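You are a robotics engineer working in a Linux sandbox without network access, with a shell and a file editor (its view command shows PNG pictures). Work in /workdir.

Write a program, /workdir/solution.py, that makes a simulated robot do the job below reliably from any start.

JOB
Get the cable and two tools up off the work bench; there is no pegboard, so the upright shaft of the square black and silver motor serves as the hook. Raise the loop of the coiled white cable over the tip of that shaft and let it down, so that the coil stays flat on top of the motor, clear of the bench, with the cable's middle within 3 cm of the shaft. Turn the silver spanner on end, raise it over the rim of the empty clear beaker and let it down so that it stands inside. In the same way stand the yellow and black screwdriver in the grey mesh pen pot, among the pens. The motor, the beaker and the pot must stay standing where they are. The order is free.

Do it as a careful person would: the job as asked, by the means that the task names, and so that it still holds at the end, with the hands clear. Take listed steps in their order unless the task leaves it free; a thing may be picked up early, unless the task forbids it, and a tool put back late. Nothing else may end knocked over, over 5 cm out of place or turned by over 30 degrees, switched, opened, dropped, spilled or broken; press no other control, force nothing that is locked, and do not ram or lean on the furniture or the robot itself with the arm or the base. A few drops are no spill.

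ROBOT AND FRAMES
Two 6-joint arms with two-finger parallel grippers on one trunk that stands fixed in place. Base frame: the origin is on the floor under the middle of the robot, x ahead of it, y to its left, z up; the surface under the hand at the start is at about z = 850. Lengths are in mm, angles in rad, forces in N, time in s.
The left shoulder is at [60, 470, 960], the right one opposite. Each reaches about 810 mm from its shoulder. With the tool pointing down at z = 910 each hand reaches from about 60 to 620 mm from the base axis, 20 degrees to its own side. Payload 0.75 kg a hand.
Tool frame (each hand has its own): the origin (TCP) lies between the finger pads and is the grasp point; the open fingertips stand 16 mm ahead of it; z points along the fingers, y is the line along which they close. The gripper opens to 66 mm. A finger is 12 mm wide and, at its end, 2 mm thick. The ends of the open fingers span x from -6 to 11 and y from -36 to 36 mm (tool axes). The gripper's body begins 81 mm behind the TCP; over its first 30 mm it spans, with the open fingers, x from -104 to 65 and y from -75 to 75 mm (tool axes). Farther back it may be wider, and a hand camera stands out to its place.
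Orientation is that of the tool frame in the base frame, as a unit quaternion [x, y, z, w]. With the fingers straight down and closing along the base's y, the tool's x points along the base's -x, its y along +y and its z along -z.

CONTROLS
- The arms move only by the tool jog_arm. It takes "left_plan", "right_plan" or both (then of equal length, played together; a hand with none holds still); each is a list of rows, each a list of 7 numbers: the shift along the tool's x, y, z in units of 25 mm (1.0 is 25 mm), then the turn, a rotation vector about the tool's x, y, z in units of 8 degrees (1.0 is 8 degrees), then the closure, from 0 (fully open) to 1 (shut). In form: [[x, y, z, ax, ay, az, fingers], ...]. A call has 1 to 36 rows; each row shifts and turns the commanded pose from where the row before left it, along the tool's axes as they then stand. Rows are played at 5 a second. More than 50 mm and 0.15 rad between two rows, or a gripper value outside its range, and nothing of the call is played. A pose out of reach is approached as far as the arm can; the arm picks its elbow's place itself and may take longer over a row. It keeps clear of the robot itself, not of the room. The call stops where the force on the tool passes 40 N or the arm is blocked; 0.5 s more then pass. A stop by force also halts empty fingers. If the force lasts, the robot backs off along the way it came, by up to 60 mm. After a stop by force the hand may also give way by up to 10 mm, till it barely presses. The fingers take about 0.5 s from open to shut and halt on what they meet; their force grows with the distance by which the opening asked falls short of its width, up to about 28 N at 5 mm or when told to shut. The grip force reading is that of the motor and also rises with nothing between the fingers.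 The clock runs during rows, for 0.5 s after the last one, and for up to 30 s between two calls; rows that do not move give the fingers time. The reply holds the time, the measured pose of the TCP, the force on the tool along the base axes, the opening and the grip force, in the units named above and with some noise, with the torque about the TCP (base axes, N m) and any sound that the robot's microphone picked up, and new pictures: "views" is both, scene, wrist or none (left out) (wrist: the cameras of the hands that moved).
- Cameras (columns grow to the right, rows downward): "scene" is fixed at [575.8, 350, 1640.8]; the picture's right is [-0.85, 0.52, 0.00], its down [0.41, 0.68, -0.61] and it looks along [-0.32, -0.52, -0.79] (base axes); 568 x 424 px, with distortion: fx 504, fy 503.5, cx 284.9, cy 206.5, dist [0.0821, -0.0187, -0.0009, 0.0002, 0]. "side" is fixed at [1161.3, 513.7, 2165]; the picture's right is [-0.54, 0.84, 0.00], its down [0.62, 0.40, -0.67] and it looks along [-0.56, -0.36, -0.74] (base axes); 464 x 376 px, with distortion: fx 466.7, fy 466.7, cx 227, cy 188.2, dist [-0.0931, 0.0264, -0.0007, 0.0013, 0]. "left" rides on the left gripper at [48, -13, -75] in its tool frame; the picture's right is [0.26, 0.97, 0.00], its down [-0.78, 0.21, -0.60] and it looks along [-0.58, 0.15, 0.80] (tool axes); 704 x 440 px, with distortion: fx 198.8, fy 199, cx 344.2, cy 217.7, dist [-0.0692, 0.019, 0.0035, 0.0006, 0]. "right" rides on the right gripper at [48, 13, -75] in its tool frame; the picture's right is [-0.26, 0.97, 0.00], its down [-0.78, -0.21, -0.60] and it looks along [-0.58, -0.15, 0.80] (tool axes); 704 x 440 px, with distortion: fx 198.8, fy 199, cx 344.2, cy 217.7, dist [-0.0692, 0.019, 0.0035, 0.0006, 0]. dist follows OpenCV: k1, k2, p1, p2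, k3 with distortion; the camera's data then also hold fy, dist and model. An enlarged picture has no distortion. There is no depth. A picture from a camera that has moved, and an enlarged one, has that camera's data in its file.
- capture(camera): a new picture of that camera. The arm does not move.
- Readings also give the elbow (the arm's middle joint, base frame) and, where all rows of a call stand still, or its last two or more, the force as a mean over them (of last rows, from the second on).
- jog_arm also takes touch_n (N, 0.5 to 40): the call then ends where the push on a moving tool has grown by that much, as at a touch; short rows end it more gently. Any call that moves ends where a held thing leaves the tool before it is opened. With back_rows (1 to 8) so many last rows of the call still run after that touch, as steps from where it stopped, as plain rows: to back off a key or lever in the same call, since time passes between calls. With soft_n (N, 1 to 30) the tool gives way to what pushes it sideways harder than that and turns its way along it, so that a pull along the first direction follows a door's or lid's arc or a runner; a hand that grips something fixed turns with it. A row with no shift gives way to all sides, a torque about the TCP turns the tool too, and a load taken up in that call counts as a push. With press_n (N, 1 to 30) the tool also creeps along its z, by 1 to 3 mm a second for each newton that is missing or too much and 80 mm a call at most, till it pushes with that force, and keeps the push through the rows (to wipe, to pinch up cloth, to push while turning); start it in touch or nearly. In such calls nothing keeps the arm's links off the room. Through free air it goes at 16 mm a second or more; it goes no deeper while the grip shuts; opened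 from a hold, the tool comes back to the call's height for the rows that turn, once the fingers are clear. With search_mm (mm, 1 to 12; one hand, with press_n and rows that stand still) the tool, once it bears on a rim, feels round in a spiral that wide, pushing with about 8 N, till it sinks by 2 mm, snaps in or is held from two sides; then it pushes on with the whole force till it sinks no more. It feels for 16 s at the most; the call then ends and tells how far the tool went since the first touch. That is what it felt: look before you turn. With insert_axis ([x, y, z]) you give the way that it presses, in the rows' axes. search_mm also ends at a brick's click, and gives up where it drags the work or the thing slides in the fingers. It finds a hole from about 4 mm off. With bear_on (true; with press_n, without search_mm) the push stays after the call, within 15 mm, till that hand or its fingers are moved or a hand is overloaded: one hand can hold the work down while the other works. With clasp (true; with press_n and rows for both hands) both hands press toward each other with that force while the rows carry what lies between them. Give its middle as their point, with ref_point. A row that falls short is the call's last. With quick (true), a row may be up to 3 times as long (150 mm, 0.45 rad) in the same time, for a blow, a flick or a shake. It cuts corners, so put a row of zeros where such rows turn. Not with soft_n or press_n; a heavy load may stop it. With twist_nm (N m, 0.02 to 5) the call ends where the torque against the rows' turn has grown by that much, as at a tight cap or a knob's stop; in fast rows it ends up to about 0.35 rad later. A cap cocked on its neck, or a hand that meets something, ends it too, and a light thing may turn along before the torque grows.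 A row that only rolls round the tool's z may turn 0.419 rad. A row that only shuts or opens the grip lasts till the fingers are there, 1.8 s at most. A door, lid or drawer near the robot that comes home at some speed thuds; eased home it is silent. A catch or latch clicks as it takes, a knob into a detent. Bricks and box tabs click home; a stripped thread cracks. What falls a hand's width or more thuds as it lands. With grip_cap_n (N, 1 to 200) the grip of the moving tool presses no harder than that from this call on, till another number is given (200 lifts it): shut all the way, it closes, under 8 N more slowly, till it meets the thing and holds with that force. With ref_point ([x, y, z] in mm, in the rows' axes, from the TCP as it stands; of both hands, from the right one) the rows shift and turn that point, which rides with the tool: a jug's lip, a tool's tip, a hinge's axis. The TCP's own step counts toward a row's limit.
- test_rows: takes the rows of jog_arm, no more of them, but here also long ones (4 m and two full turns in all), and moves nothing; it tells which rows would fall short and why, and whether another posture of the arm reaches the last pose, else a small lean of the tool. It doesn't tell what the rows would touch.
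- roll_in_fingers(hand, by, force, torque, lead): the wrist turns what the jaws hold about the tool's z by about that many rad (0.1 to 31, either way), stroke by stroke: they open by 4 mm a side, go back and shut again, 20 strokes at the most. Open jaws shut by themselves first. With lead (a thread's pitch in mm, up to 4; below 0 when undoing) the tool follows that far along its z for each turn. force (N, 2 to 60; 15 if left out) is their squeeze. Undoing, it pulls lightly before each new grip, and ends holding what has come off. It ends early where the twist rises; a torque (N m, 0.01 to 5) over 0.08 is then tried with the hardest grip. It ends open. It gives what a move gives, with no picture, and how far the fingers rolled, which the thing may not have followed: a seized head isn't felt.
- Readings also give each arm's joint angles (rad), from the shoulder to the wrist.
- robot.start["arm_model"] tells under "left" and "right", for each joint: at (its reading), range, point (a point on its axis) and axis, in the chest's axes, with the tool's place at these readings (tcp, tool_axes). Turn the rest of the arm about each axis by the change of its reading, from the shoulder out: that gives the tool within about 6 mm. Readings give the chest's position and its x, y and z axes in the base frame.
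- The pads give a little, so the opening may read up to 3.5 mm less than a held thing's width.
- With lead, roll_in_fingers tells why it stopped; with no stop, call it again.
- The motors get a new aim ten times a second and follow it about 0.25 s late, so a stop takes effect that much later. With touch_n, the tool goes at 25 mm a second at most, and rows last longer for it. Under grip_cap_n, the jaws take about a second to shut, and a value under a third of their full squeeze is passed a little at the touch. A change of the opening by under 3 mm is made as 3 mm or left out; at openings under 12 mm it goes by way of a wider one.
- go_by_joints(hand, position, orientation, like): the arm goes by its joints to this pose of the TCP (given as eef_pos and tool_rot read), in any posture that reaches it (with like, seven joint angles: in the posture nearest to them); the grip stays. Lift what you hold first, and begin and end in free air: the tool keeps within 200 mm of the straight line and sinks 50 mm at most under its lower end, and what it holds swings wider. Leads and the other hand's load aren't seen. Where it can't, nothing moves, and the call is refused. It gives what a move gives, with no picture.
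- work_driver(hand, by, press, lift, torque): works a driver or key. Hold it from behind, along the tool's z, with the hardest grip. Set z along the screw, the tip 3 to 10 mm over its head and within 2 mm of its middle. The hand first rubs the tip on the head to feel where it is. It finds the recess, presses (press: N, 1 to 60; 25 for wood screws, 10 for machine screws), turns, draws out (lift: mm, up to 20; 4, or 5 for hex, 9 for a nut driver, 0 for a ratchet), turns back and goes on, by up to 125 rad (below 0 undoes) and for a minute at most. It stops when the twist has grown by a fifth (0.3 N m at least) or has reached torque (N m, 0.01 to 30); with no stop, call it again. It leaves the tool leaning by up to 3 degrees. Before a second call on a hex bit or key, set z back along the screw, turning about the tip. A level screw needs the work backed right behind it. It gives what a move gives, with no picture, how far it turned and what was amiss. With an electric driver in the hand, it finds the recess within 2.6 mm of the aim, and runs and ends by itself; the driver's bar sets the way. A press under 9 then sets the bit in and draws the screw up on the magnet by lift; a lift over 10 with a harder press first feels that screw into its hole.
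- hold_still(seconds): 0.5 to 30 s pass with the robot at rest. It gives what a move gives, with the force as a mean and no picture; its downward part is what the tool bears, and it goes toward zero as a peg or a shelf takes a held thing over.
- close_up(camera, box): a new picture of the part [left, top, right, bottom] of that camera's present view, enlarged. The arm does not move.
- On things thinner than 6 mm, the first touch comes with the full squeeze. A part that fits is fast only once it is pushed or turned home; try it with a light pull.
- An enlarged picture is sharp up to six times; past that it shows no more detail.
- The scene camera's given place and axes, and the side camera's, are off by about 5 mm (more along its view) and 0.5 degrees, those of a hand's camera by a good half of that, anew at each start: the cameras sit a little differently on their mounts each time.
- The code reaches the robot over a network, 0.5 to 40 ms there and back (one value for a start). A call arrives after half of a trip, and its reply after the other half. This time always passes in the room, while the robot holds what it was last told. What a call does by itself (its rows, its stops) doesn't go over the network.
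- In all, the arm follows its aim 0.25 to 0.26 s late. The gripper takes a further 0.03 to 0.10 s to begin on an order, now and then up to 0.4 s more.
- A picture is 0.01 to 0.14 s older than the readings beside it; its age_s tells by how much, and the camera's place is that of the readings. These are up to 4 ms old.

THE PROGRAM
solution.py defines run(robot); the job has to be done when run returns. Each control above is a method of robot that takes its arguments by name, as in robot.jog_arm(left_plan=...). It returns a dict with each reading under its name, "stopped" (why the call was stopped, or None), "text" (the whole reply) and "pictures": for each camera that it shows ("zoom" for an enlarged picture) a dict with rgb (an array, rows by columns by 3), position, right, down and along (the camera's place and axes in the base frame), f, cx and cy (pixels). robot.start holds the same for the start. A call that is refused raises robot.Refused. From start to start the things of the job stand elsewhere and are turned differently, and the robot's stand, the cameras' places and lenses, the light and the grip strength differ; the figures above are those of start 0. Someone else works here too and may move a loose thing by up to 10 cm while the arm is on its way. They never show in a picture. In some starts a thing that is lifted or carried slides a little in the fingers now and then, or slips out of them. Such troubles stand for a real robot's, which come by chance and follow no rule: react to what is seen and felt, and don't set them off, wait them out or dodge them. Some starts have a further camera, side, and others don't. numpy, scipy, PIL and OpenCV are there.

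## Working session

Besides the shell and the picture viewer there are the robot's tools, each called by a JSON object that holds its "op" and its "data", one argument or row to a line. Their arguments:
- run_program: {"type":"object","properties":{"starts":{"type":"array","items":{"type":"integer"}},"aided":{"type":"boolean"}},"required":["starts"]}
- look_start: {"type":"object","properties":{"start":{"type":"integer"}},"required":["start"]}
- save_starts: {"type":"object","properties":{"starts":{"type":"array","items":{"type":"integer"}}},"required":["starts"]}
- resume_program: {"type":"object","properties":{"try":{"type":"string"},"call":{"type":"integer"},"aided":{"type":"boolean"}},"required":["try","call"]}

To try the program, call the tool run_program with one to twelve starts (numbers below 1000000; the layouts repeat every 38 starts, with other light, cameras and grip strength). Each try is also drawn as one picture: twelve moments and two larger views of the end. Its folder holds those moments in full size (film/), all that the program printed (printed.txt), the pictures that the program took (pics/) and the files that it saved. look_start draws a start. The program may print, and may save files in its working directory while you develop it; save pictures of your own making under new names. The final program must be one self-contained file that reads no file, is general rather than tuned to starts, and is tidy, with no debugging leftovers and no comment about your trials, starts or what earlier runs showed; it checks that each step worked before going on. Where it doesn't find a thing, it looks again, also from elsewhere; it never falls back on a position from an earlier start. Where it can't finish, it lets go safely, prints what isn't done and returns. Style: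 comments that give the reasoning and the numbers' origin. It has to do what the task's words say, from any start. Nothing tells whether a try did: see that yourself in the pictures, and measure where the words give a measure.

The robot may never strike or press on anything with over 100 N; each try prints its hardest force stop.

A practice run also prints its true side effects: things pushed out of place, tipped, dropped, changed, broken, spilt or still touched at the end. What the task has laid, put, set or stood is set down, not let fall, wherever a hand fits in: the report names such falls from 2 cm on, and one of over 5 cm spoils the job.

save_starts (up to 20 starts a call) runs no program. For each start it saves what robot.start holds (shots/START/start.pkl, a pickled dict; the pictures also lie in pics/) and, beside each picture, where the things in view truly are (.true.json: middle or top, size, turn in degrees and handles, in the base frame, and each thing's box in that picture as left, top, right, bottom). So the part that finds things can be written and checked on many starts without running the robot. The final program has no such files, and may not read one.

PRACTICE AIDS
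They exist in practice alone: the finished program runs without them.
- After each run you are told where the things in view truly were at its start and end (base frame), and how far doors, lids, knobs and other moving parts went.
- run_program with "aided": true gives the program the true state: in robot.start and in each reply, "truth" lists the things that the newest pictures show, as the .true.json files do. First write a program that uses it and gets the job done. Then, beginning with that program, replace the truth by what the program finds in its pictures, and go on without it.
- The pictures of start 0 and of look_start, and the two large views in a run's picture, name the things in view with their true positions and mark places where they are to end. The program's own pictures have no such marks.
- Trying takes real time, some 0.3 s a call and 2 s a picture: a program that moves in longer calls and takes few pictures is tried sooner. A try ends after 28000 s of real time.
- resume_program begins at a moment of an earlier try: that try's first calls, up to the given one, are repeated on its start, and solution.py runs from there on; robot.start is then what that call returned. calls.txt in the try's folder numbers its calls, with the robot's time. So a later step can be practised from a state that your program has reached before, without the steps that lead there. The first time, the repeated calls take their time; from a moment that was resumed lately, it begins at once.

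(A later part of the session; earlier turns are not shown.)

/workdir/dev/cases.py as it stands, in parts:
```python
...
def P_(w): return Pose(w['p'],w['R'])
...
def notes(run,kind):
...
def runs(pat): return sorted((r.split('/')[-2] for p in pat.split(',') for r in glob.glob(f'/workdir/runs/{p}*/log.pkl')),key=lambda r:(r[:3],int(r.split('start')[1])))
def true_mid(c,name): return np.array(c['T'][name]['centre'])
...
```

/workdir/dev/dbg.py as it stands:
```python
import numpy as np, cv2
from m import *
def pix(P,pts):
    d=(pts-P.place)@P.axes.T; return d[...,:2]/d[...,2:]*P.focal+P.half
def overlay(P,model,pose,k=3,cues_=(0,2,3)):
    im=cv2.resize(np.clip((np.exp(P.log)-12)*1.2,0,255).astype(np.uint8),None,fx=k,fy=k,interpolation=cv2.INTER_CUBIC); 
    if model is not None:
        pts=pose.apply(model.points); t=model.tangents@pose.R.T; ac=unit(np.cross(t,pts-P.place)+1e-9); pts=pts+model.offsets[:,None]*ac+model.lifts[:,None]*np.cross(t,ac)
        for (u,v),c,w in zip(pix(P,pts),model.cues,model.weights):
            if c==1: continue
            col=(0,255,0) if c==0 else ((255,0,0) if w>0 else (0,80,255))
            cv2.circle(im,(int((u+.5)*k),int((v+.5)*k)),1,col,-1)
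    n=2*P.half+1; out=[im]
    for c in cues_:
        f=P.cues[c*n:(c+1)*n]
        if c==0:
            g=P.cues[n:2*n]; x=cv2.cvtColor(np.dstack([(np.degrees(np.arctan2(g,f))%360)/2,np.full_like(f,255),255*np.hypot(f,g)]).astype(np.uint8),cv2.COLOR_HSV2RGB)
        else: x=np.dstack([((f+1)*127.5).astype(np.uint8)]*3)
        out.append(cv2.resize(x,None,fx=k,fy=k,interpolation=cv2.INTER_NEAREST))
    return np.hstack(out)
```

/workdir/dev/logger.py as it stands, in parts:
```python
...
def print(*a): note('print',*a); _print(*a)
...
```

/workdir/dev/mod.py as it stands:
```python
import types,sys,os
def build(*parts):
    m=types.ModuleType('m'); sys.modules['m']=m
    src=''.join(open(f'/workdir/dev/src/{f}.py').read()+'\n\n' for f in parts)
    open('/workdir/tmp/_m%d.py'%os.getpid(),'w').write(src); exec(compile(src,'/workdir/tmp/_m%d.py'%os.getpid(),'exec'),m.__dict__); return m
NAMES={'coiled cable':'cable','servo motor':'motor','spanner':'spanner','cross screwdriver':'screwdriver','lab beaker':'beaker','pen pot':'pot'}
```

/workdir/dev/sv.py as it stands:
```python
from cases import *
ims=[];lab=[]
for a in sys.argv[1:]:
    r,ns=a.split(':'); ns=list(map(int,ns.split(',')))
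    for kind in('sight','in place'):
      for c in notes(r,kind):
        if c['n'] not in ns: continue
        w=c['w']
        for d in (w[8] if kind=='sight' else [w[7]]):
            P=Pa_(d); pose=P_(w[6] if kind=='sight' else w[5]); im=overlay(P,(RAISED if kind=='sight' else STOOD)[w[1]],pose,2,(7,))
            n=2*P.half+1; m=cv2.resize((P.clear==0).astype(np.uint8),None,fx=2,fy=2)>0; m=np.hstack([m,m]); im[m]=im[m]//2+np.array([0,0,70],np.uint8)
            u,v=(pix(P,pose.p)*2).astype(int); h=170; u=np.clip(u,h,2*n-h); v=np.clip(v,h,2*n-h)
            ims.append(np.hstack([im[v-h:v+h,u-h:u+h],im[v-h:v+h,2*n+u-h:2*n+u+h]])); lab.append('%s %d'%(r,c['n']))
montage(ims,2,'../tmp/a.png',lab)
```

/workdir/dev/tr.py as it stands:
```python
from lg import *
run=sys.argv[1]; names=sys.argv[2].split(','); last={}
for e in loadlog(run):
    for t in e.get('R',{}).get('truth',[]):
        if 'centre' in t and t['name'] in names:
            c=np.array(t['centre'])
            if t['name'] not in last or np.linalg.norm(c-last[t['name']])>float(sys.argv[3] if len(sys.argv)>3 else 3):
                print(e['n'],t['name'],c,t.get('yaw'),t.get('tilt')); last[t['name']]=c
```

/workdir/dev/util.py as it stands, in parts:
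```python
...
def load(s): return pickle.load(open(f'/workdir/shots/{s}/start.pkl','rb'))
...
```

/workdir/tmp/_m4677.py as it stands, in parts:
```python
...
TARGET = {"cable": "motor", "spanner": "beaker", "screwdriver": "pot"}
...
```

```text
truly, parts that move: turntable switch turns from -25 (shut) to 25 (open) degrees: -25 at the start, -25 to -25 on the way, -25 at the end; speed dial turns from -50 (shut) to 50 (open) degrees: -50 at the start, -50 to -50 on the way, -50 at the end; reset button slides from 0 (shut) to 4 (open) mm: -0 at the start, -0 to -0 on the way, -0 at the end; roll timer switch turns from -25 (shut) to 25 (open) degrees: -25 at the start, -25 to -25 on the way, -25 at the end; touch meter switch turns from -25 (shut) to 25 (open) degrees: 25 at the start, 25 to 25 on the way, 25 at the end; zero button slides from 0 (shut) to 4 (open) mm: -0 at the start, -0 to -0 on the way, -0 at the end; turntable platter turns from 0 (shut) to 360 (open) degrees: 0 at the start, 0 to 0 on the way, 0 at the end; bench scale tare button slides from 0 (shut) to 2 (open) mm: -0 at the start, -0 to -0 on the way, -0 at the end
Setback: the fingers did not close on the spanner.
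Setback: the hand cannot bring it there.
Setback: the left arm was stopped in row 7 (left hand): the held thing left the tool; the commanded pose is now the measured one.
The cable is in its place at the motor.
The spanner is in its place at the beaker.
The screwdriver is in its place at the pot.

start 5: the program ran to its end; ended at 273 s after 142 calls; force stops 0; side effects: none; picture: runs/011_start5/film.png
truly, at the start (base frame, mm): coiled cable middle [337.0, 4.0, 857.0], turned -90.0 degrees; servo motor middle [355.0, -112.0, 897.0], turned 1.0 degrees; spanner middle [275.0, -165.0, 854.0], turned -104.0 degrees; beaker top [406.0, -212.0, 854.0], turned -106.0 degrees; cross screwdriver middle [257.0, 230.0, 865.0], turned -92.0 degrees; pen pot top [353.0, 186.0, 854.0], turned 0.0 degrees; ballpoint pen middle [325.0, 186.0, 924.0], turned 0.0 degrees; ballpoint pen middle [367.0, 162.0, 924.0], turned 0.0 degrees; ballpoint pen middle [367.0, 210.0, 924.0], turned -1.0 degrees; pen pot middle [353.0, 186.0, 899.0], turned 0.0 degrees; lab beaker middle [406.0, -210.0, 897.0], turned -106.0 degrees; wooden ball middle [502.0, 149.0, 879.0], turned -90.0 degrees; blue ball middle [502.0, 225.0, 882.0], turned -90.0 degrees; turntable switch middle [522.0, -180.0, 905.0], turned to -25.0 degrees (shut -25.0, open 25.0); red ball middle [502.0, 301.0, 884.0], turned -90.0 degrees; ball tray middle [540.0, 225.0, 863.0], turned -90.0 degrees
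truly, at the end (base frame, mm): coiled cable middle [349.0, -122.0, 927.0], turned -104.0 degrees; servo motor middle [355.0, -112.0, 897.0], turned 2.0 degrees; spanner middle [425.0, -211.0, 930.0], turned -3.0 degrees; beaker top [406.0, -212.0, 854.0], turned -106.0 degrees; cross screwdriver middle [384.0, 177.0, 954.0], turned 166.0 degrees; pen pot top [353.0, 186.0, 854.0], turned 0.0 degrees; ballpoint pen middle [325.0, 183.0, 924.0], turned -3.0 degrees; ballpoint pen middle [367.0, 210.0, 924.0], turned -1.0 degrees; ballpoint pen middle [365.0, 161.0, 924.0], turned 0.0 degrees; pen pot middle [353.0, 186.0, 899.0], turned 0.0 degrees; lab beaker middle [406.0, -210.0, 897.0], turned -106.0 degrees; hex key middle [310.0, -450.0, 853.0], turned -90.0 degrees; speed dial middle [528.0, -330.0, 910.0], turned to -50.0 degrees (shut -50.0, open 50.0); red ball middle [502.0, 301.0, 884.0], turned -90.0 degrees; blue ball middle [502.0, 225.0, 882.0], turned -90.0 degrees; turntable switch middle [522.0, -180.0, 905.0], turned to -25.0 degrees (shut -25.0, open 25.0)
truly, parts that move: turntable switch turns from -25 (shut) to 25 (open) degrees: -25 at the start, -25 to -25 on the way, -25 at the end; speed dial turns from -50 (shut) to 50 (open) degrees: -50 at the start, -50 to -50 on the way, -50 at the end; reset button slides from 0 (shut) to 4 (open) mm: -0 at the start, -0 to -0 on the way, -0 at the end; roll timer switch turns from -25 (shut) to 25 (open) degrees: -25 at the start, -25 to -25 on the way, -25 at the end; touch meter switch turns from -25 (shut) to 25 (open) degrees: 25 at the start, 25 to 25 on the way, 25 at the end; turntable platter turns from 0 (shut) to 360 (open) degrees: 0 at the start, 0 to 0 on the way, 0 at the end; bench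 scale tare button slides from 0 (shut) to 2 (open) mm: -0 at the start, -0 to -0 on the way, -0 at the end
Setback: the cable is no longer under the hand.
The cable is in its place at the motor.
The spanner is in its place at the beaker.
The screwdriver is in its place at the pot.

start 31: the program ran to its end; ended at 248 s after 143 calls; force stops 0; side effects: none; picture: runs/011_start31/film.png
truly, at the start (base frame, mm): coiled cable middle [468.0, -77.0, 857.0], turned -90.0 degrees; servo motor middle [571.0, -23.0, 897.0], turned 131.0 degrees; spanner middle [376.0, -242.0, 854.0], turned 69.0 degrees; beaker top [504.0, -290.0, 854.0], turned 34.0 degrees; cross screwdriver middle [364.0, 247.0, 865.0], turned 136.0 degrees; pen pot top [370.0, 99.0, 854.0], turned 70.0 degrees; ballpoint pen middle [360.0, 73.0, 924.0], turned 70.0 degrees; ballpoint pen middle [352.0, 121.0, 924.0], turned 69.0 degrees; ballpoint pen middle [398.0, 104.0, 924.0], turned 70.0 degrees; pen pot middle [370.0, 99.0, 899.0], turned 70.0 degrees; lab beaker middle [503.0, -291.0, 897.0], turned 34.0 degrees; wooden ball middle [565.0, 99.0, 879.0], turned -90.0 degrees; turntable switch middle [572.0, -230.0, 905.0], turned to -25.0 degrees (shut -25.0, open 25.0); blue ball middle [565.0, 175.0, 882.0], turned -90.0 degrees; red ball middle [565.0, 251.0, 884.0], turned -90.0 degrees; speed dial middle [578.0, -380.0, 910.0], turned to -50.0 degrees (shut -50.0, open 50.0)
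truly, at the end (base frame, mm): coiled cable middle [559.0, -23.0, 927.0], turned -168.0 degrees; servo motor middle [571.0, -23.0, 897.0], turned 131.0 degrees; spanner middle [492.0, -275.0, 930.0], turned 126.0 degrees; beaker top [504.0, -290.0, 854.0], turned 34.0 degrees; cross screwdriver middle [386.0, 127.0, 954.0], turned -126.0 degrees; ballpoint pen middle [352.0, 121.0, 924.0], turned 69.0 degrees; ballpoint pen middle [382.0, 97.0, 915.0], turned 111.0 degrees; ballpoint pen middle [398.0, 103.0, 924.0], turned 70.0 degrees; pen pot middle [370.0, 99.0, 899.0], turned 69.0 degrees; hex key middle [373.0, -500.0, 853.0], turned -90.0 degrees; lab beaker middle [503.0, -291.0, 897.0], turned 34.0 degrees; turntable switch middle [572.0, -230.0, 905.0], turned to -25.0 degrees (shut -25.0, open 25.0)
truly, parts that move: turntable switch turns from -25 (shut) to 25 (open) degrees: -25 at the start, -25 to -25 on the way, -25 at the end; speed dial turns from -50 (shut) to 50 (open) degrees: -50 at the start, -50 to -50 on the way, -50 at the end; reset button slides from 0 (shut) to 4 (open) mm: -0 at the start, -0 to -0 on the way, -0 at the end; roll timer switch turns from -25 (shut) to 25 (open) degrees: -25 at the start, -25 to -25 on the way, -25 at the end; turntable platter turns from 0 (shut) to 360 (open) degrees: 0 at the start, 0 to 0 on the way, 0 at the end; touch meter switch turns from -25 (shut) to 25 (open) degrees: 25 at the start, 25 to 25 on the way, 25 at the end; zero button slides from 0 (shut) to 4 (open) mm: -0 at the start, -0 to -0 on the way, -0 at the end; touch meter cup slides from -1 (shut) to 6 (open) mm: 0 at the start, 0 to 0 on the way, 0 at the end
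Setback: the cable is no longer under the hand.
The cable is in its place at the motor.
The spanner is in its place at the beaker.
The screwdriver is in its place at the pot.
```

```bash
cd /workdir/dev; cat > rel.py <<'E'
from lg import *
import glob
for f in sorted(glob.glob(f'/workdir/runs/{sys.argv[1]}*/log.pkl')):
    L=pickle.load(open(f,'rb')); T={}; out=[]; watch=0
    for e in L:
        for t in e.get('R',{}).get('truth',[]):
            if t['name'] in NAMES and 'centre' in t: T[NAMES[t['name']]]=t
        if e['name']=='note' and e['words'][0]=='lowered' and e['words'][1]==sys.argv[2]: watch=6; out.append('short %.0f'%e['words'][2]); ax=e['words'][3]['R'][:,2]; ax=ax[:2]/np.hypot(*ax[:2])
        if watch and 'R' in e and e['name']=='jog_arm' or watch==6:
            watch-=1; a=T[sys.argv[2]]; b=T['pot' if sys.argv[2]=='screwdriver' else 'beaker']; d=np.array(a['centre'])-b['centre']
            if watch>2: out.append('(f%.0f s%.0f z%.0f t%d)'%(d[:2]@ax,np.cross(ax,d[:2]),a['centre'][2]-850,a['tilt']))
    print(f.split('/')[-2],*out)
E
python rel.py 011 screwdriver 2>/dev/null; python rel.py 011 spanner 2>/dev/null
```

```text
011_start10 short 5 (f26 s-1 z106 t80) (f32 s6 z104 t49) (f32 s6 z104 t49)
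011_start12 short 9 (f20 s-11 z106 t78) (f29 s-15 z104 t45) (f29 s-15 z104 t45)
011_start14 short 5 (f24 s17 z106 t79) (f25 s17 z106 t78) (f25 s17 z106 t78)
011_start2 short 5 (f23 s-18 z106 t82) (f21 s-24 z105 t82) (f21 s-24 z105 t82)
011_start22 short 9 (f23 s-16 z106 t80) (f27 s-17 z103 t53) (f27 s-17 z103 t53)
011_start26 short 11 (f21 s17 z106 t78) (f26 s19 z104 t45) (f26 s19 z104 t45)
011_start31 short 6 (f22 s14 z105 t77) (f27 s17 z104 t44) (f27 s17 z104 t44)
011_start32 short -1 (f27 s-15 z106 t81) (f27 s-17 z106 t81) (f27 s-17 z106 t81)
011_start34 short 11 (f15 s10 z106 t78) (f28 s16 z104 t46) (f28 s16 z104 t46)
011_start36 short 11 (f19 s-1 z106 t83) (f33 s9 z102 t75) (f33 s9 z102 t75)
011_start4 short 9 (f17 s-19 z105 t79) (f25 s-21 z104 t44) (f25 s-21 z104 t44)
011_start5 short 6 (f22 s-18 z105 t79) (f27 s-17 z104 t44) (f27 s-17 z104 t44)
011_start10 short -7 (f23 s6 z91 t84) (f20 s1 z80 t58) (f20 s1 z80 t58)
011_start12 short 4 (f24 s2 z90 t81) (f18 s1 z80 t58) (f18 s1 z80 t58)
011_start14 short -3 (f22 s-1 z90 t82) (f17 s-4 z79 t57) (f17 s-4 z79 t57)
011_start2 short -5 (f21 s12 z89 t96) (f13 s11 z82 t91) (f7 s12 z81 t89)
011_start22 short -16 (f24 s3 z91 t85) (f15 s-11 z79 t57) (f15 s-11 z79 t57)
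011_start26 short 0 (f21 s-4 z90 t82) (f17 s-4 z80 t58) (f17 s-4 z80 t58)
011_start31 short -2 (f23 s-1 z90 t83) (f18 s6 z80 t58) (f18 s6 z80 t58)
011_start32 short 3 (f6 s-5 z91 t89) (f3 s-4 z193 t87) (f20 s-3 z249 t104) short -27 (f31 s-4 z108 t118) (f31 s-1 z245 t114) (f30 s-2 z261 t114)
011_start34 short 2 (f20 s-3 z91 t83) (f17 s8 z79 t58) (f17 s8 z79 t58)
011_start36 short 5 (f23 s-4 z91 t84) (f21 s-3 z80 t58) (f21 s-3 z80 t58)
011_start4 short 11 (f21 s2 z90 t81) (f20 s-0 z79 t58) (f20 s-0 z79 t58)
011_start5 short 1 (f22 s5 z90 t82) (f19 s-1 z80 t58) (f19 s-1 z80 t58)
```

```bash
cd /workdir/dev; for s in 34 4 12 22 36; do echo == $s; python lg.py 011_start$s 0 999 q | grep -B7 'did not close' | cut -c8-175; done; for s in 2 10 36; do echo == $s; python lg.py 011_start$s 0 999 q | grep -B4 'cannot bring' | cut -c8-230; done
```

```text
== 34
lookout cable True <273 -64 856 az-88 el0> [[0.92 <288 -64 856 az-90 el0>] [0.84 <284 -65 856 az-85 el0>] [0.75 <294 -65 856 az-95 el0>]] P <216 -114 1023 az-137 el-24>
hover cable 0.96 1.00 <273 -64 856 az-90 el0> <265 -63 856 az-89 el0> P <251 -44 918 az-140 el-24>  TRUE [271 -85 857] -90
down cable 0.74 <250 -44 867 az-139 el-24> <251 -42 868 az-139 el-23>  TRUE [ 309 -149  857] -78
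hover cable 0.23 0.44 <273 -64 856 az-89 el0> <297 -58 856 az-92 el0> P <251 -42 867 az-139 el-23>  TRUE [ 309 -149  857] -78
shut cable 0.00 <252 -42 866 az-139 el-23>  TRUE [ 309 -149  857] -78
print Setback: the fingers did not close on the cable. 
== 4
sight cable 1.14 1.83 2 <414 -50 926 az-90 el0> <418 -50 926 az-93 el1> <413 -63 850 az0 el0> [P P] True <394 -28 938 az-137 el-12>  TRUE [417 -69 928] -91
in place cable scene 0.64 True <414 -55 926 az-91 el0> [413.  -63.1 850. ] P <4 -31 12 az-45 el-10>  TRUE [417 -70 927] -91
lookout spanner True <359 -295 854 az52 el0> [[0.73 <365 -284 854 az51 el0>] [0.54 <359 -296 854 az50 el0>] [0.51 <374 -274 854 az-131 el0>]] P <341 -320 1026 az51 el10
hover spanner 0.58 0.84 <359 -295 854 az51 el0> <357 -305 854 az51 el0> P <335 -323 923 az50 el10>  TRUE [ 367 -288  854] -128
down spanner 4.27 <336 -324 867 az51 el9> <335 -323 871 az52 el10>  TRUE [ 344 -346  854] -127
hover spanner 0.55 0.91 <359 -295 854 az51 el0> <340 -343 854 az49 el0> P <335 -323 867 az52 el10>  TRUE [ 344 -346  854] -127
shut spanner 0.00 <336 -323 867 az51 el10>  TRUE [ 333 -337  854] -127
print Setback: the fingers did not close on the spanner. 
== 12
sight cable 1.22 1.50 2 <357 -94 926 az-150 el0> <354 -93 926 az-150 el2> <345 -102 850 az37 el0> [P P] True <368 -66 941 az169 el0>  TRUE [ 336 -101  927] -152
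in place cable scene 0.76 True <354 -94 926 az-151 el0> [ 345.  -102.1  850. ] P <7 -29 16 az-39 el-1>  TRUE [ 336 -101  927] -152
lookout spanner True <334 -320 854 az94 el0> [[0.73 <327 -321 854 az88 el0>] [0.73 <327 -321 854 az88 el0>] [0.47 <316 -314 854 az79 el0>]] P <334 -320 1032 az94 el0>  
hover spanner 0.48 0.68 <334 -320 854 az88 el0> <339 -317 854 az90 el0> P <336 -355 924 az88 el0>  TRUE [ 333 -312  854] -88
down spanner 0.90 <335 -355 866 az90 el0> <337 -356 867 az90 el0>  TRUE [ 407 -362  854] -90
hover spanner 0.21 0.41 <334 -320 854 az90 el0> <408 -388 854 az89 el0> P <337 -356 866 az90 el0>  TRUE [ 407 -362  854] -90
shut spanner 0.00 <336 -356 865 az90 el0>  TRUE [ 407 -362  854] -90
print Setback: the fingers did not close on the spanner. 
== 22
lookout cable True <347 -49 856 az-83 el0> [[0.95 <353 -37 856 az-92 el0>] [0.81 <350 -37 856 az-86 el0>] [0.81 <354 -42 856 az-90 el0>]] P <449 -133 1022 az-39 el-38> 
hover cable 0.68 0.83 <347 -49 856 az-92 el0> <336 -54 856 az-92 el0> P <372 -31 919 az-41 el-37>  TRUE [340 -71 857] -90
down cable -0.32 <373 -31 867 az-42 el-38> <375 -32 867 az-42 el-38>  TRUE [ 315 -108  857] -94
hover cable 0.45 0.56 <347 -49 856 az-92 el0> <313 -92 856 az-98 el0> P <375 -32 867 az-42 el-38>  TRUE [ 315 -108  857] -94
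shut cable 0.00 <373 -33 866 az-42 el-38>  TRUE [ 315 -108  857] -94
print Setback: the fingers did not close on the cable. 
== 36
sight cable 1.19 1.89 2 <365 -42 926 az-74 el-1> <370 -42 926 az-83 el0> <369 -51 850 az66 el0> [P P] True <336 -34 936 az-109 el-4>  TRUE [385 -62 929] -80
in place cable scene 0.67 True <366 -45 926 az-80 el0> [369.  -51.4 850. ] P <4 -30 13 az-26 el-2>  TRUE [385 -63 927] -79
lookout spanner True <273 -299 854 az-113 el0> [[0.78 <300 -290 854 az-111 el0>] [0.56 <308 -296 854 az-119 el0>] [0.52 <291 -288 854 az-103 el0>]] P <273 -299 1027 az6
hover spanner 0.57 0.68 <273 -299 854 az-111 el0> <270 -297 854 az-112 el0> P <260 -338 915 az69 el0>  TRUE [ 296 -283  854] 68
down spanner 0.10 <257 -337 866 az67 el0> <258 -336 866 az67 el0>  TRUE [ 295 -374  854] 66
hover spanner 0.28 0.59 <273 -299 854 az-112 el0> <270 -378 854 az-115 el0> P <258 -336 866 az67 el0>  TRUE [ 295 -374  854] 66
shut spanner 0.00 <260 -336 866 az67 el0>  TRUE [ 295 -374  854] 66
print Setback: the fingers did not close on the spanner. 
== 2
hand spanner 0.54 [ 2 10  4] 2 [P P] False <545 -168 1114 az163 el-62>  TRUE [ 580 -168 1079] 170
sight spanner 0.92 1.54 2 <554 -159 1077 az158 el-82> <580 -164 1075 az-13 el-62> <532 -166 850 az0 el0> [P P] False <547 -158 1118 az163 el-62>  TRUE [ 580 -168 1079] 170
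hand spanner 0.58 [ -2   2 -16] 2 [P P] False <550 -165 1121 az-164 el-26>  TRUE [ 551 -176 1059] 22
sight spanner 1.00 1.42 2 <549 -160 1050 az-161 el-81> <546 -170 1040 az-145 el-80> <532 -166 850 az0 el0> [P P] False <548 -163 1105 az-164 el-26>  TRUE [ 551 -176 1059] 22
print Setback: the hand cannot bring it there. 
== 10
hand spanner 0.68 [  8 -22  -4] 2 [P P] False <401 -220 1110 az161 el-82>  TRUE [ 412 -228 1077] -7
sight spanner 1.23 1.50 2 <416 -244 1069 az161 el-82> <410 -246 1069 az164 el-80> <388 -217 850 az0 el0> [P P] False <409 -242 1106 az161 el-82>  TRUE [ 412 -228 1077] -7
hand spanner 0.72 [-2 -2  0] 2 [P P] False <405 -220 1101 az168 el-83>  TRUE [ 409 -206 1073] 0
sight spanner 1.14 1.48 2 <404 -226 1065 az171 el-81> <406 -227 1071 az134 el-79> <388 -217 850 az0 el0> [P P] False <403 -222 1101 az168 el-83>  TRUE [ 409 -206 1073] 0
print Setback: the hand cannot bring it there. 
== 36
hover spanner 0.31 0.66 <276 -386 854 az-111 el0> <278 -380 854 az-111 el0> P <290 -351 866 az-111 el0>  TRUE [ 295 -374  854] 66
shut spanner 13.70 <289 -356 866 az-111 el0>  TRUE [ 296 -375  854] 67
hand spanner 0.61 [-6  0  8] 2 [P P] False <400 -233 1110 az-100 el-82>  TRUE [ 407 -229 1084] 82
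sight spanner 1.05 1.37 2 <396 -226 1081 az-100 el-82> <401 -230 1083 az-129 el-77> <395 -245 850 az0 el0> [P P] False <394 -233 1118 az-100 el-82>  TRUE [ 407 -229 1084] 82
print Setback: the hand cannot bring it there. 
```

```bash
cd /workdir/dev; cat > td.py <<'E'
from cases import *
for name in TARGET:
    out=[]
    for r in runs(sys.argv[1]):
        D={c['n']+1 for c in notes(r,'down')}; H=[c for c in notes(r,'hover') if c['w'][1]==name]; S=[c for c in notes(r,'shut')]
        for i,c in enumerate(H):
            if c['n'] not in D: continue
            w=c['w']; g,s=P_(w[4]),P_(w[5]); d=(s.p-g.p)@g.R; sh=[x for x in S if 0<x['n']-c['n']<3]
            moved=np.linalg.norm(true_mid(c,name)-true_mid(H[i-1],name))
            out.append('%s/%d %.2f/%.2f (%.0f %.0f)%s%s'%(r[9:],c['n'],w[2],w[3],d[0],d[1],' w%.0f'%sh[0]['w'][2] if sh else '',' M%.0f'%moved if moved>4 else ''))
    print(name,' | '.join(out))
E
python td.py 011; python lg.py 011_start32 40 125 q | cut -c8-215
```

```text
cable 2/21 0.61/0.72 (-1 -4) w10 | 4/19 0.63/0.72 (-1 -2) w11 | 5/35 0.52/0.67 (6 0) w12 | 10/19 0.76/0.78 (0 -1) w9 | 12/20 0.68/0.72 (-2 -0) w9 | 14/20 0.57/0.67 (3 -4) w12 | 22/25 0.45/0.56 (45 -32) w0 M45 | 22/51 0.57/0.78 (4 -8) | 22/57 0.51/0.72 (1 1) w11 | 26/22 0.59/0.72 (-8 -4) w12 | 31/38 0.53/0.67 (4 -1) w12 | 32/22 0.67/0.78 (-1 -6) w11 | 32/49 0.75/0.72 (-2 -3) w9 | 34/21 0.23/0.44 (-6 24) w0 M74 | 34/44 0.76/0.72 (-5 -2) w10 | 36/19 0.68/0.72 (-1 -4) w11
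spanner 2/57 0.67/1.00 (-1 3) w15 | 2/82 0.36/0.68 (4 1) w15 | 2/122 0.31/0.66 (-0 -1) w15 | 4/54 0.55/0.91 (-49 -15) w0 M62 | 4/78 0.47/0.65 (2 -2) w12 | 4/100 0.50/0.68 (3 -0) w12 | 4/172 0.46/0.65 (1 -4) w12 | 5/71 0.41/0.68 (-2 -4) w14 | 10/60 0.44/0.66 (-2 2) w14 | 10/102 0.45/0.68 (-0 3) w14 | 12/54 0.21/0.41 (-69 -73) w0 M89 | 12/79 0.41/0.65 (2 -1) w14 | 14/54 0.47/0.66 (1 1) w14 | 22/92 0.38/0.66 (0 0) w14 | 26/60 0.42/0.59 (4 -0) w15 | 26/82 0.39/0.59 (1 -0) w15 | 31/75 0.40/0.68 (2 2) w14 | 32/90 0.29/0.68 (-0 -2) w0 | 32/113 0.28/0.66 (-2 -3) w14 | 34/78 0.45/0.68 (1 4) w14 | 36/59 0.28/0.59 (75 28) w0 M91 | 36/85 0.31/0.66 (-5 -1) w14 | 36/121 0.59/1.00 (-0 -2) w14
screwdriver 2/187 0.41/0.38 (1 0) w30 | 4/124 0.46/0.51 (-11 -3) | 4/130 0.40/0.43 (0 -2) w30 | 5/112 0.35/0.38 (8 -2) | 5/119 0.36/0.43 (1 -1) w31 | 10/144 0.37/0.38 (-1 -2) w30 | 12/123 0.50/0.43 (-1 -1) w33 | 14/94 0.43/0.43 (6 -0) w32 | 22/131 0.41/0.38 (2 1) w30 | 26/126 0.41/0.38 (7 -2) w33 | 31/115 0.44/0.38 (5 0) w33 | 32/189 0.42/0.38 (2 1) w30 | 34/120 0.69/1.00 (4 4) w33 | 36/166 0.45/0.38 (5 -1) w32 | 36/191 0.66/1.00 (1 -1) w33
lookout cable True <292 7 856 az-74 el0> [[0.94 <310 17 856 az-76 el0>] [0.91 <313 17 856 az-79 el0>] [0.47 <303 20 856 az-71 el0>]] P <292 6 1026 az-105 el0>  TRUE [303  -9 857] -75
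hover cable 0.90 0.89 <292 7 856 az-76 el0> <284 7 856 az-75 el0> P <263 17 913 az-106 el0>  TRUE [303  -9 857] -75
down cable -2.20 <263 16 866 az-105 el0> <264 17 864 az-106 el0>  TRUE [303  -9 857] -75
hover cable 0.75 0.72 <292 7 856 az-75 el0> <289 8 856 az-74 el0> P <264 17 866 az-106 el0>  TRUE [303  -9 857] -75
shut cable 9.40 <268 14 866 az-105 el0>  TRUE [308  -8 857] -71
sight cable 0.45 0.72 1 <398 -117 974 az-105 el0> <385 -124 974 az-97 el0> <396 -126 850 az35 el0> [P] False <377 -95 984 az-135 el0>  TRUE [ 391 -142  975] -99
sight cable 0.48 0.89 1 <395 -116 972 az-104 el0> <394 -118 972 az-101 el1> <396 -126 850 az35 el0> [P] False <375 -94 981 az-142 el-2>  TRUE [ 399 -132  973] -107
lowered cable 1.87 <376 -95 934 az-146 el-4> <376 -95 936 az-146 el-6>  TRUE [ 399 -131  928] -111
sight cable 0.69 0.89 1 <396 -117 926 az-105 el-1> <397 -120 926 az-103 el9> <396 -126 850 az35 el0> [P] True <376 -95 936 az-146 el-6>  TRUE [ 399 -131  928] -111
in place cable scene 0.70 True <399 -116 926 az-110 el0> [ 395.5 -125.6  850. ] P <-3 -30 12 az-44 el-11>  TRUE [ 399 -131  927] -111
lookout spanner True <299 -227 854 az-83 el0> [[0.77 <321 -223 854 az-81 el0>] [0.59 <324 -223 854 az-85 el0>] [0.50 <312 -225 854 az-73 el0>]] P <297 -195 1026 az-83 el10>  TRUE [ 307 -223  854] 97
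hover spanner 0.67 0.97 <299 -227 854 az-81 el0> <293 -221 854 az-80 el0> P <292 -187 914 az-81 el20>  TRUE [ 307 -223  854] 97
down spanner 4.65 <292 -188 867 az-80 el20> <293 -188 871 az-81 el19>  TRUE [ 307 -223  854] 97
hover spanner 0.29 0.68 <299 -227 854 az-80 el0> <296 -227 854 az-80 el0> P <293 -188 867 az-81 el19>  TRUE [ 307 -223  854] 97
shut spanner 0.00 <296 -188 867 az-81 el19>  TRUE [ 307 -223  854] 97
print Setback: the fingers did not close on the spanner. 
in place cable scene 0.71 True <400 -116 926 az-110 el0> [ 395.5 -125.6  850. ] P <-3 -30 12 az-44 el-11>  TRUE [ 399 -131  927] -111
lookout spanner True <300 -227 854 az-84 el0> [[0.79 <320 -222 854 az-81 el0>] [0.56 <325 -224 854 az-85 el0>] [0.51 <312 -226 854 az-73 el0>]] P <298 -195 1025 az-84 el9>  TRUE [ 307 -223  854] 97
hover spanner 0.40 0.76 <300 -227 854 az-81 el0> <294 -222 854 az-79 el0> P <295 -189 916 az-81 el10>  TRUE [ 307 -223  854] 97
down spanner -0.33 <293 -190 867 az-79 el9> <294 -190 866 az-79 el9>  TRUE [ 307 -223  854] 97
hover spanner 0.28 0.66 <300 -227 854 az-79 el0> <296 -225 854 az-78 el0> P <294 -190 867 az-79 el9>  TRUE [ 307 -223  854] 97
shut spanner 13.80 <298 -192 866 az-80 el10>  TRUE [ 310 -222  854] 97
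hand spanner 0.52 [  8 -18   0] 1 [P] False <405 -288 1110 az148 el-71>  TRUE [ 416 -308 1065] -26
sight spanner 0.72 0.87 1 <419 -310 1072 az147 el-81> <423 -315 1082 az152 el-85> <392 -283 850 az0 el0> [P] False <413 -306 1110 az148 el-71>  TRUE [ 416 -308 1065] -26
hand spanner 0.49 [ 2 -2  0] 1 [P] False <400 -288 1095 az151 el-69>  TRUE [ 401 -289 1049] -20
sight spanner 0.70 0.81 1 <412 -298 1065 az159 el-82> <413 -297 1056 az172 el-76> <392 -283 850 az0 el0> [P] False <402 -290 1095 az151 el-69>  TRUE [ 401 -289 1049] -20
```

```bash
cd /workdir/dev; python lg.py 011_start32 124 170 q | cut -c8-215 | head -14; python lg.py 011_start32 30 40 | grep -v '#' | cut -c1-130; python tr.py 011_start32 'lab beaker' 2; python sv.py 011_start32:120,124,128,133,136,137,138,139,140,141,142,143
```

```text
lowered spanner 3.48 <395 -286 977 az133 el-73> <396 -281 980 az129 el-73>  TRUE [ 401 -283  941] -107
hand spanner 0.48 [-2 -2  0] 1 [P] True <396 -281 980 az129 el-73>  TRUE [ 401 -283  941] -107
sight spanner 0.65 1.00 1 <410 -290 939 az141 el-82> <393 -288 926 az154 el-65> <392 -283 850 az0 el0> [P] True <394 -283 980 az129 el-73>  TRUE [ 401 -283  941] -107
hand spanner 0.63 [0 0 0] 1 [P] False <397 -282 1124 az51 el-82>  TRUE [ 414 -286 1087] 171
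sight spanner 0.54 1.00 1 <409 -293 1072 az147 el-82> <402 -291 1052 az156 el-72> <392 -283 850 az0 el0> [P] False <397 -282 1124 az51 el-82>  TRUE [ 414 -286 1087] 171
hand spanner 0.57 [0 0 0] 1 [P] False <394 -279 1137 az12 el-75>  TRUE [ 417 -286 1105] 166
sight spanner 0.72 1.00 1 <411 -292 1068 az152 el-81> <406 -289 1067 az153 el-77> <392 -283 850 az0 el0> [P] False <394 -279 1137 az12 el-75>  TRUE [ 417 -286 1105] 166
lowered spanner -26.65 <393 -281 1008 az4 el-71> <393 -279 981 az2 el-71>  TRUE [ 414 -287  958] 164
hand spanner 0.55 [2 0 0] 1 [P] False <394 -279 1139 az3 el-71>  TRUE [ 414 -285 1111] 168
sight spanner 0.70 1.00 1 <413 -291 1071 az151 el-82> <410 -289 1080 az153 el-72> <392 -283 850 az0 el0> [P] False <396 -279 1139 az3 el-71>  TRUE [ 414 -285 1111] 168
print Setback: the hand cannot bring it there. 
in place cable scene 0.71 True <400 -116 926 az-110 el0> [ 395.5 -125.6  850. ] P <-3 -30 12 az-44 el-11>  TRUE [ 399 -131  927] -111
30 t62 r 3  d0 c0.48 [281.   39.1 864.1] w 34.2 F [ 3.4  9.1 11. ] 
31 t65 r 11  d124 c0.48 [278.9  36.  963.3] w 34.4 F [ -3.9 -10.1  -9.4] 
32 t70 r 19  d383 c0.48 [ 192.7 -296.4 1145.6] w 34.4 F [6.1 9.8 9. ] 
33 t71 r 2  d16 c0.48 [ 189.8 -302.  1130.6] w 34.4 F [ 8.2  8.5 11.2] 
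34 capture scene
35 capture side
36 close_up scene [194, 201, 360, 358]
37 close_up side [218, 150, 381, 297]
38 t80 r 16  d345 c0.48 [ 291.6    4.  1029.1] w 34.4 F [-13.7 -29.6 -13.4] 
39 t80 r 1  d4 c0.48 [ 291.8    5.8 1025.6] w 34.4 F [-14.5 -29.  -11.8] 
40 capture scene
0 lab beaker [ 398. -276.  897.] -82.0 0
146 lab beaker [ 396. -275.  897.] -81.0 0
147 lab beaker [ 393. -272.  897.] -79.0 0
148 lab beaker [ 389. -268.  897.] -79.0 0
```

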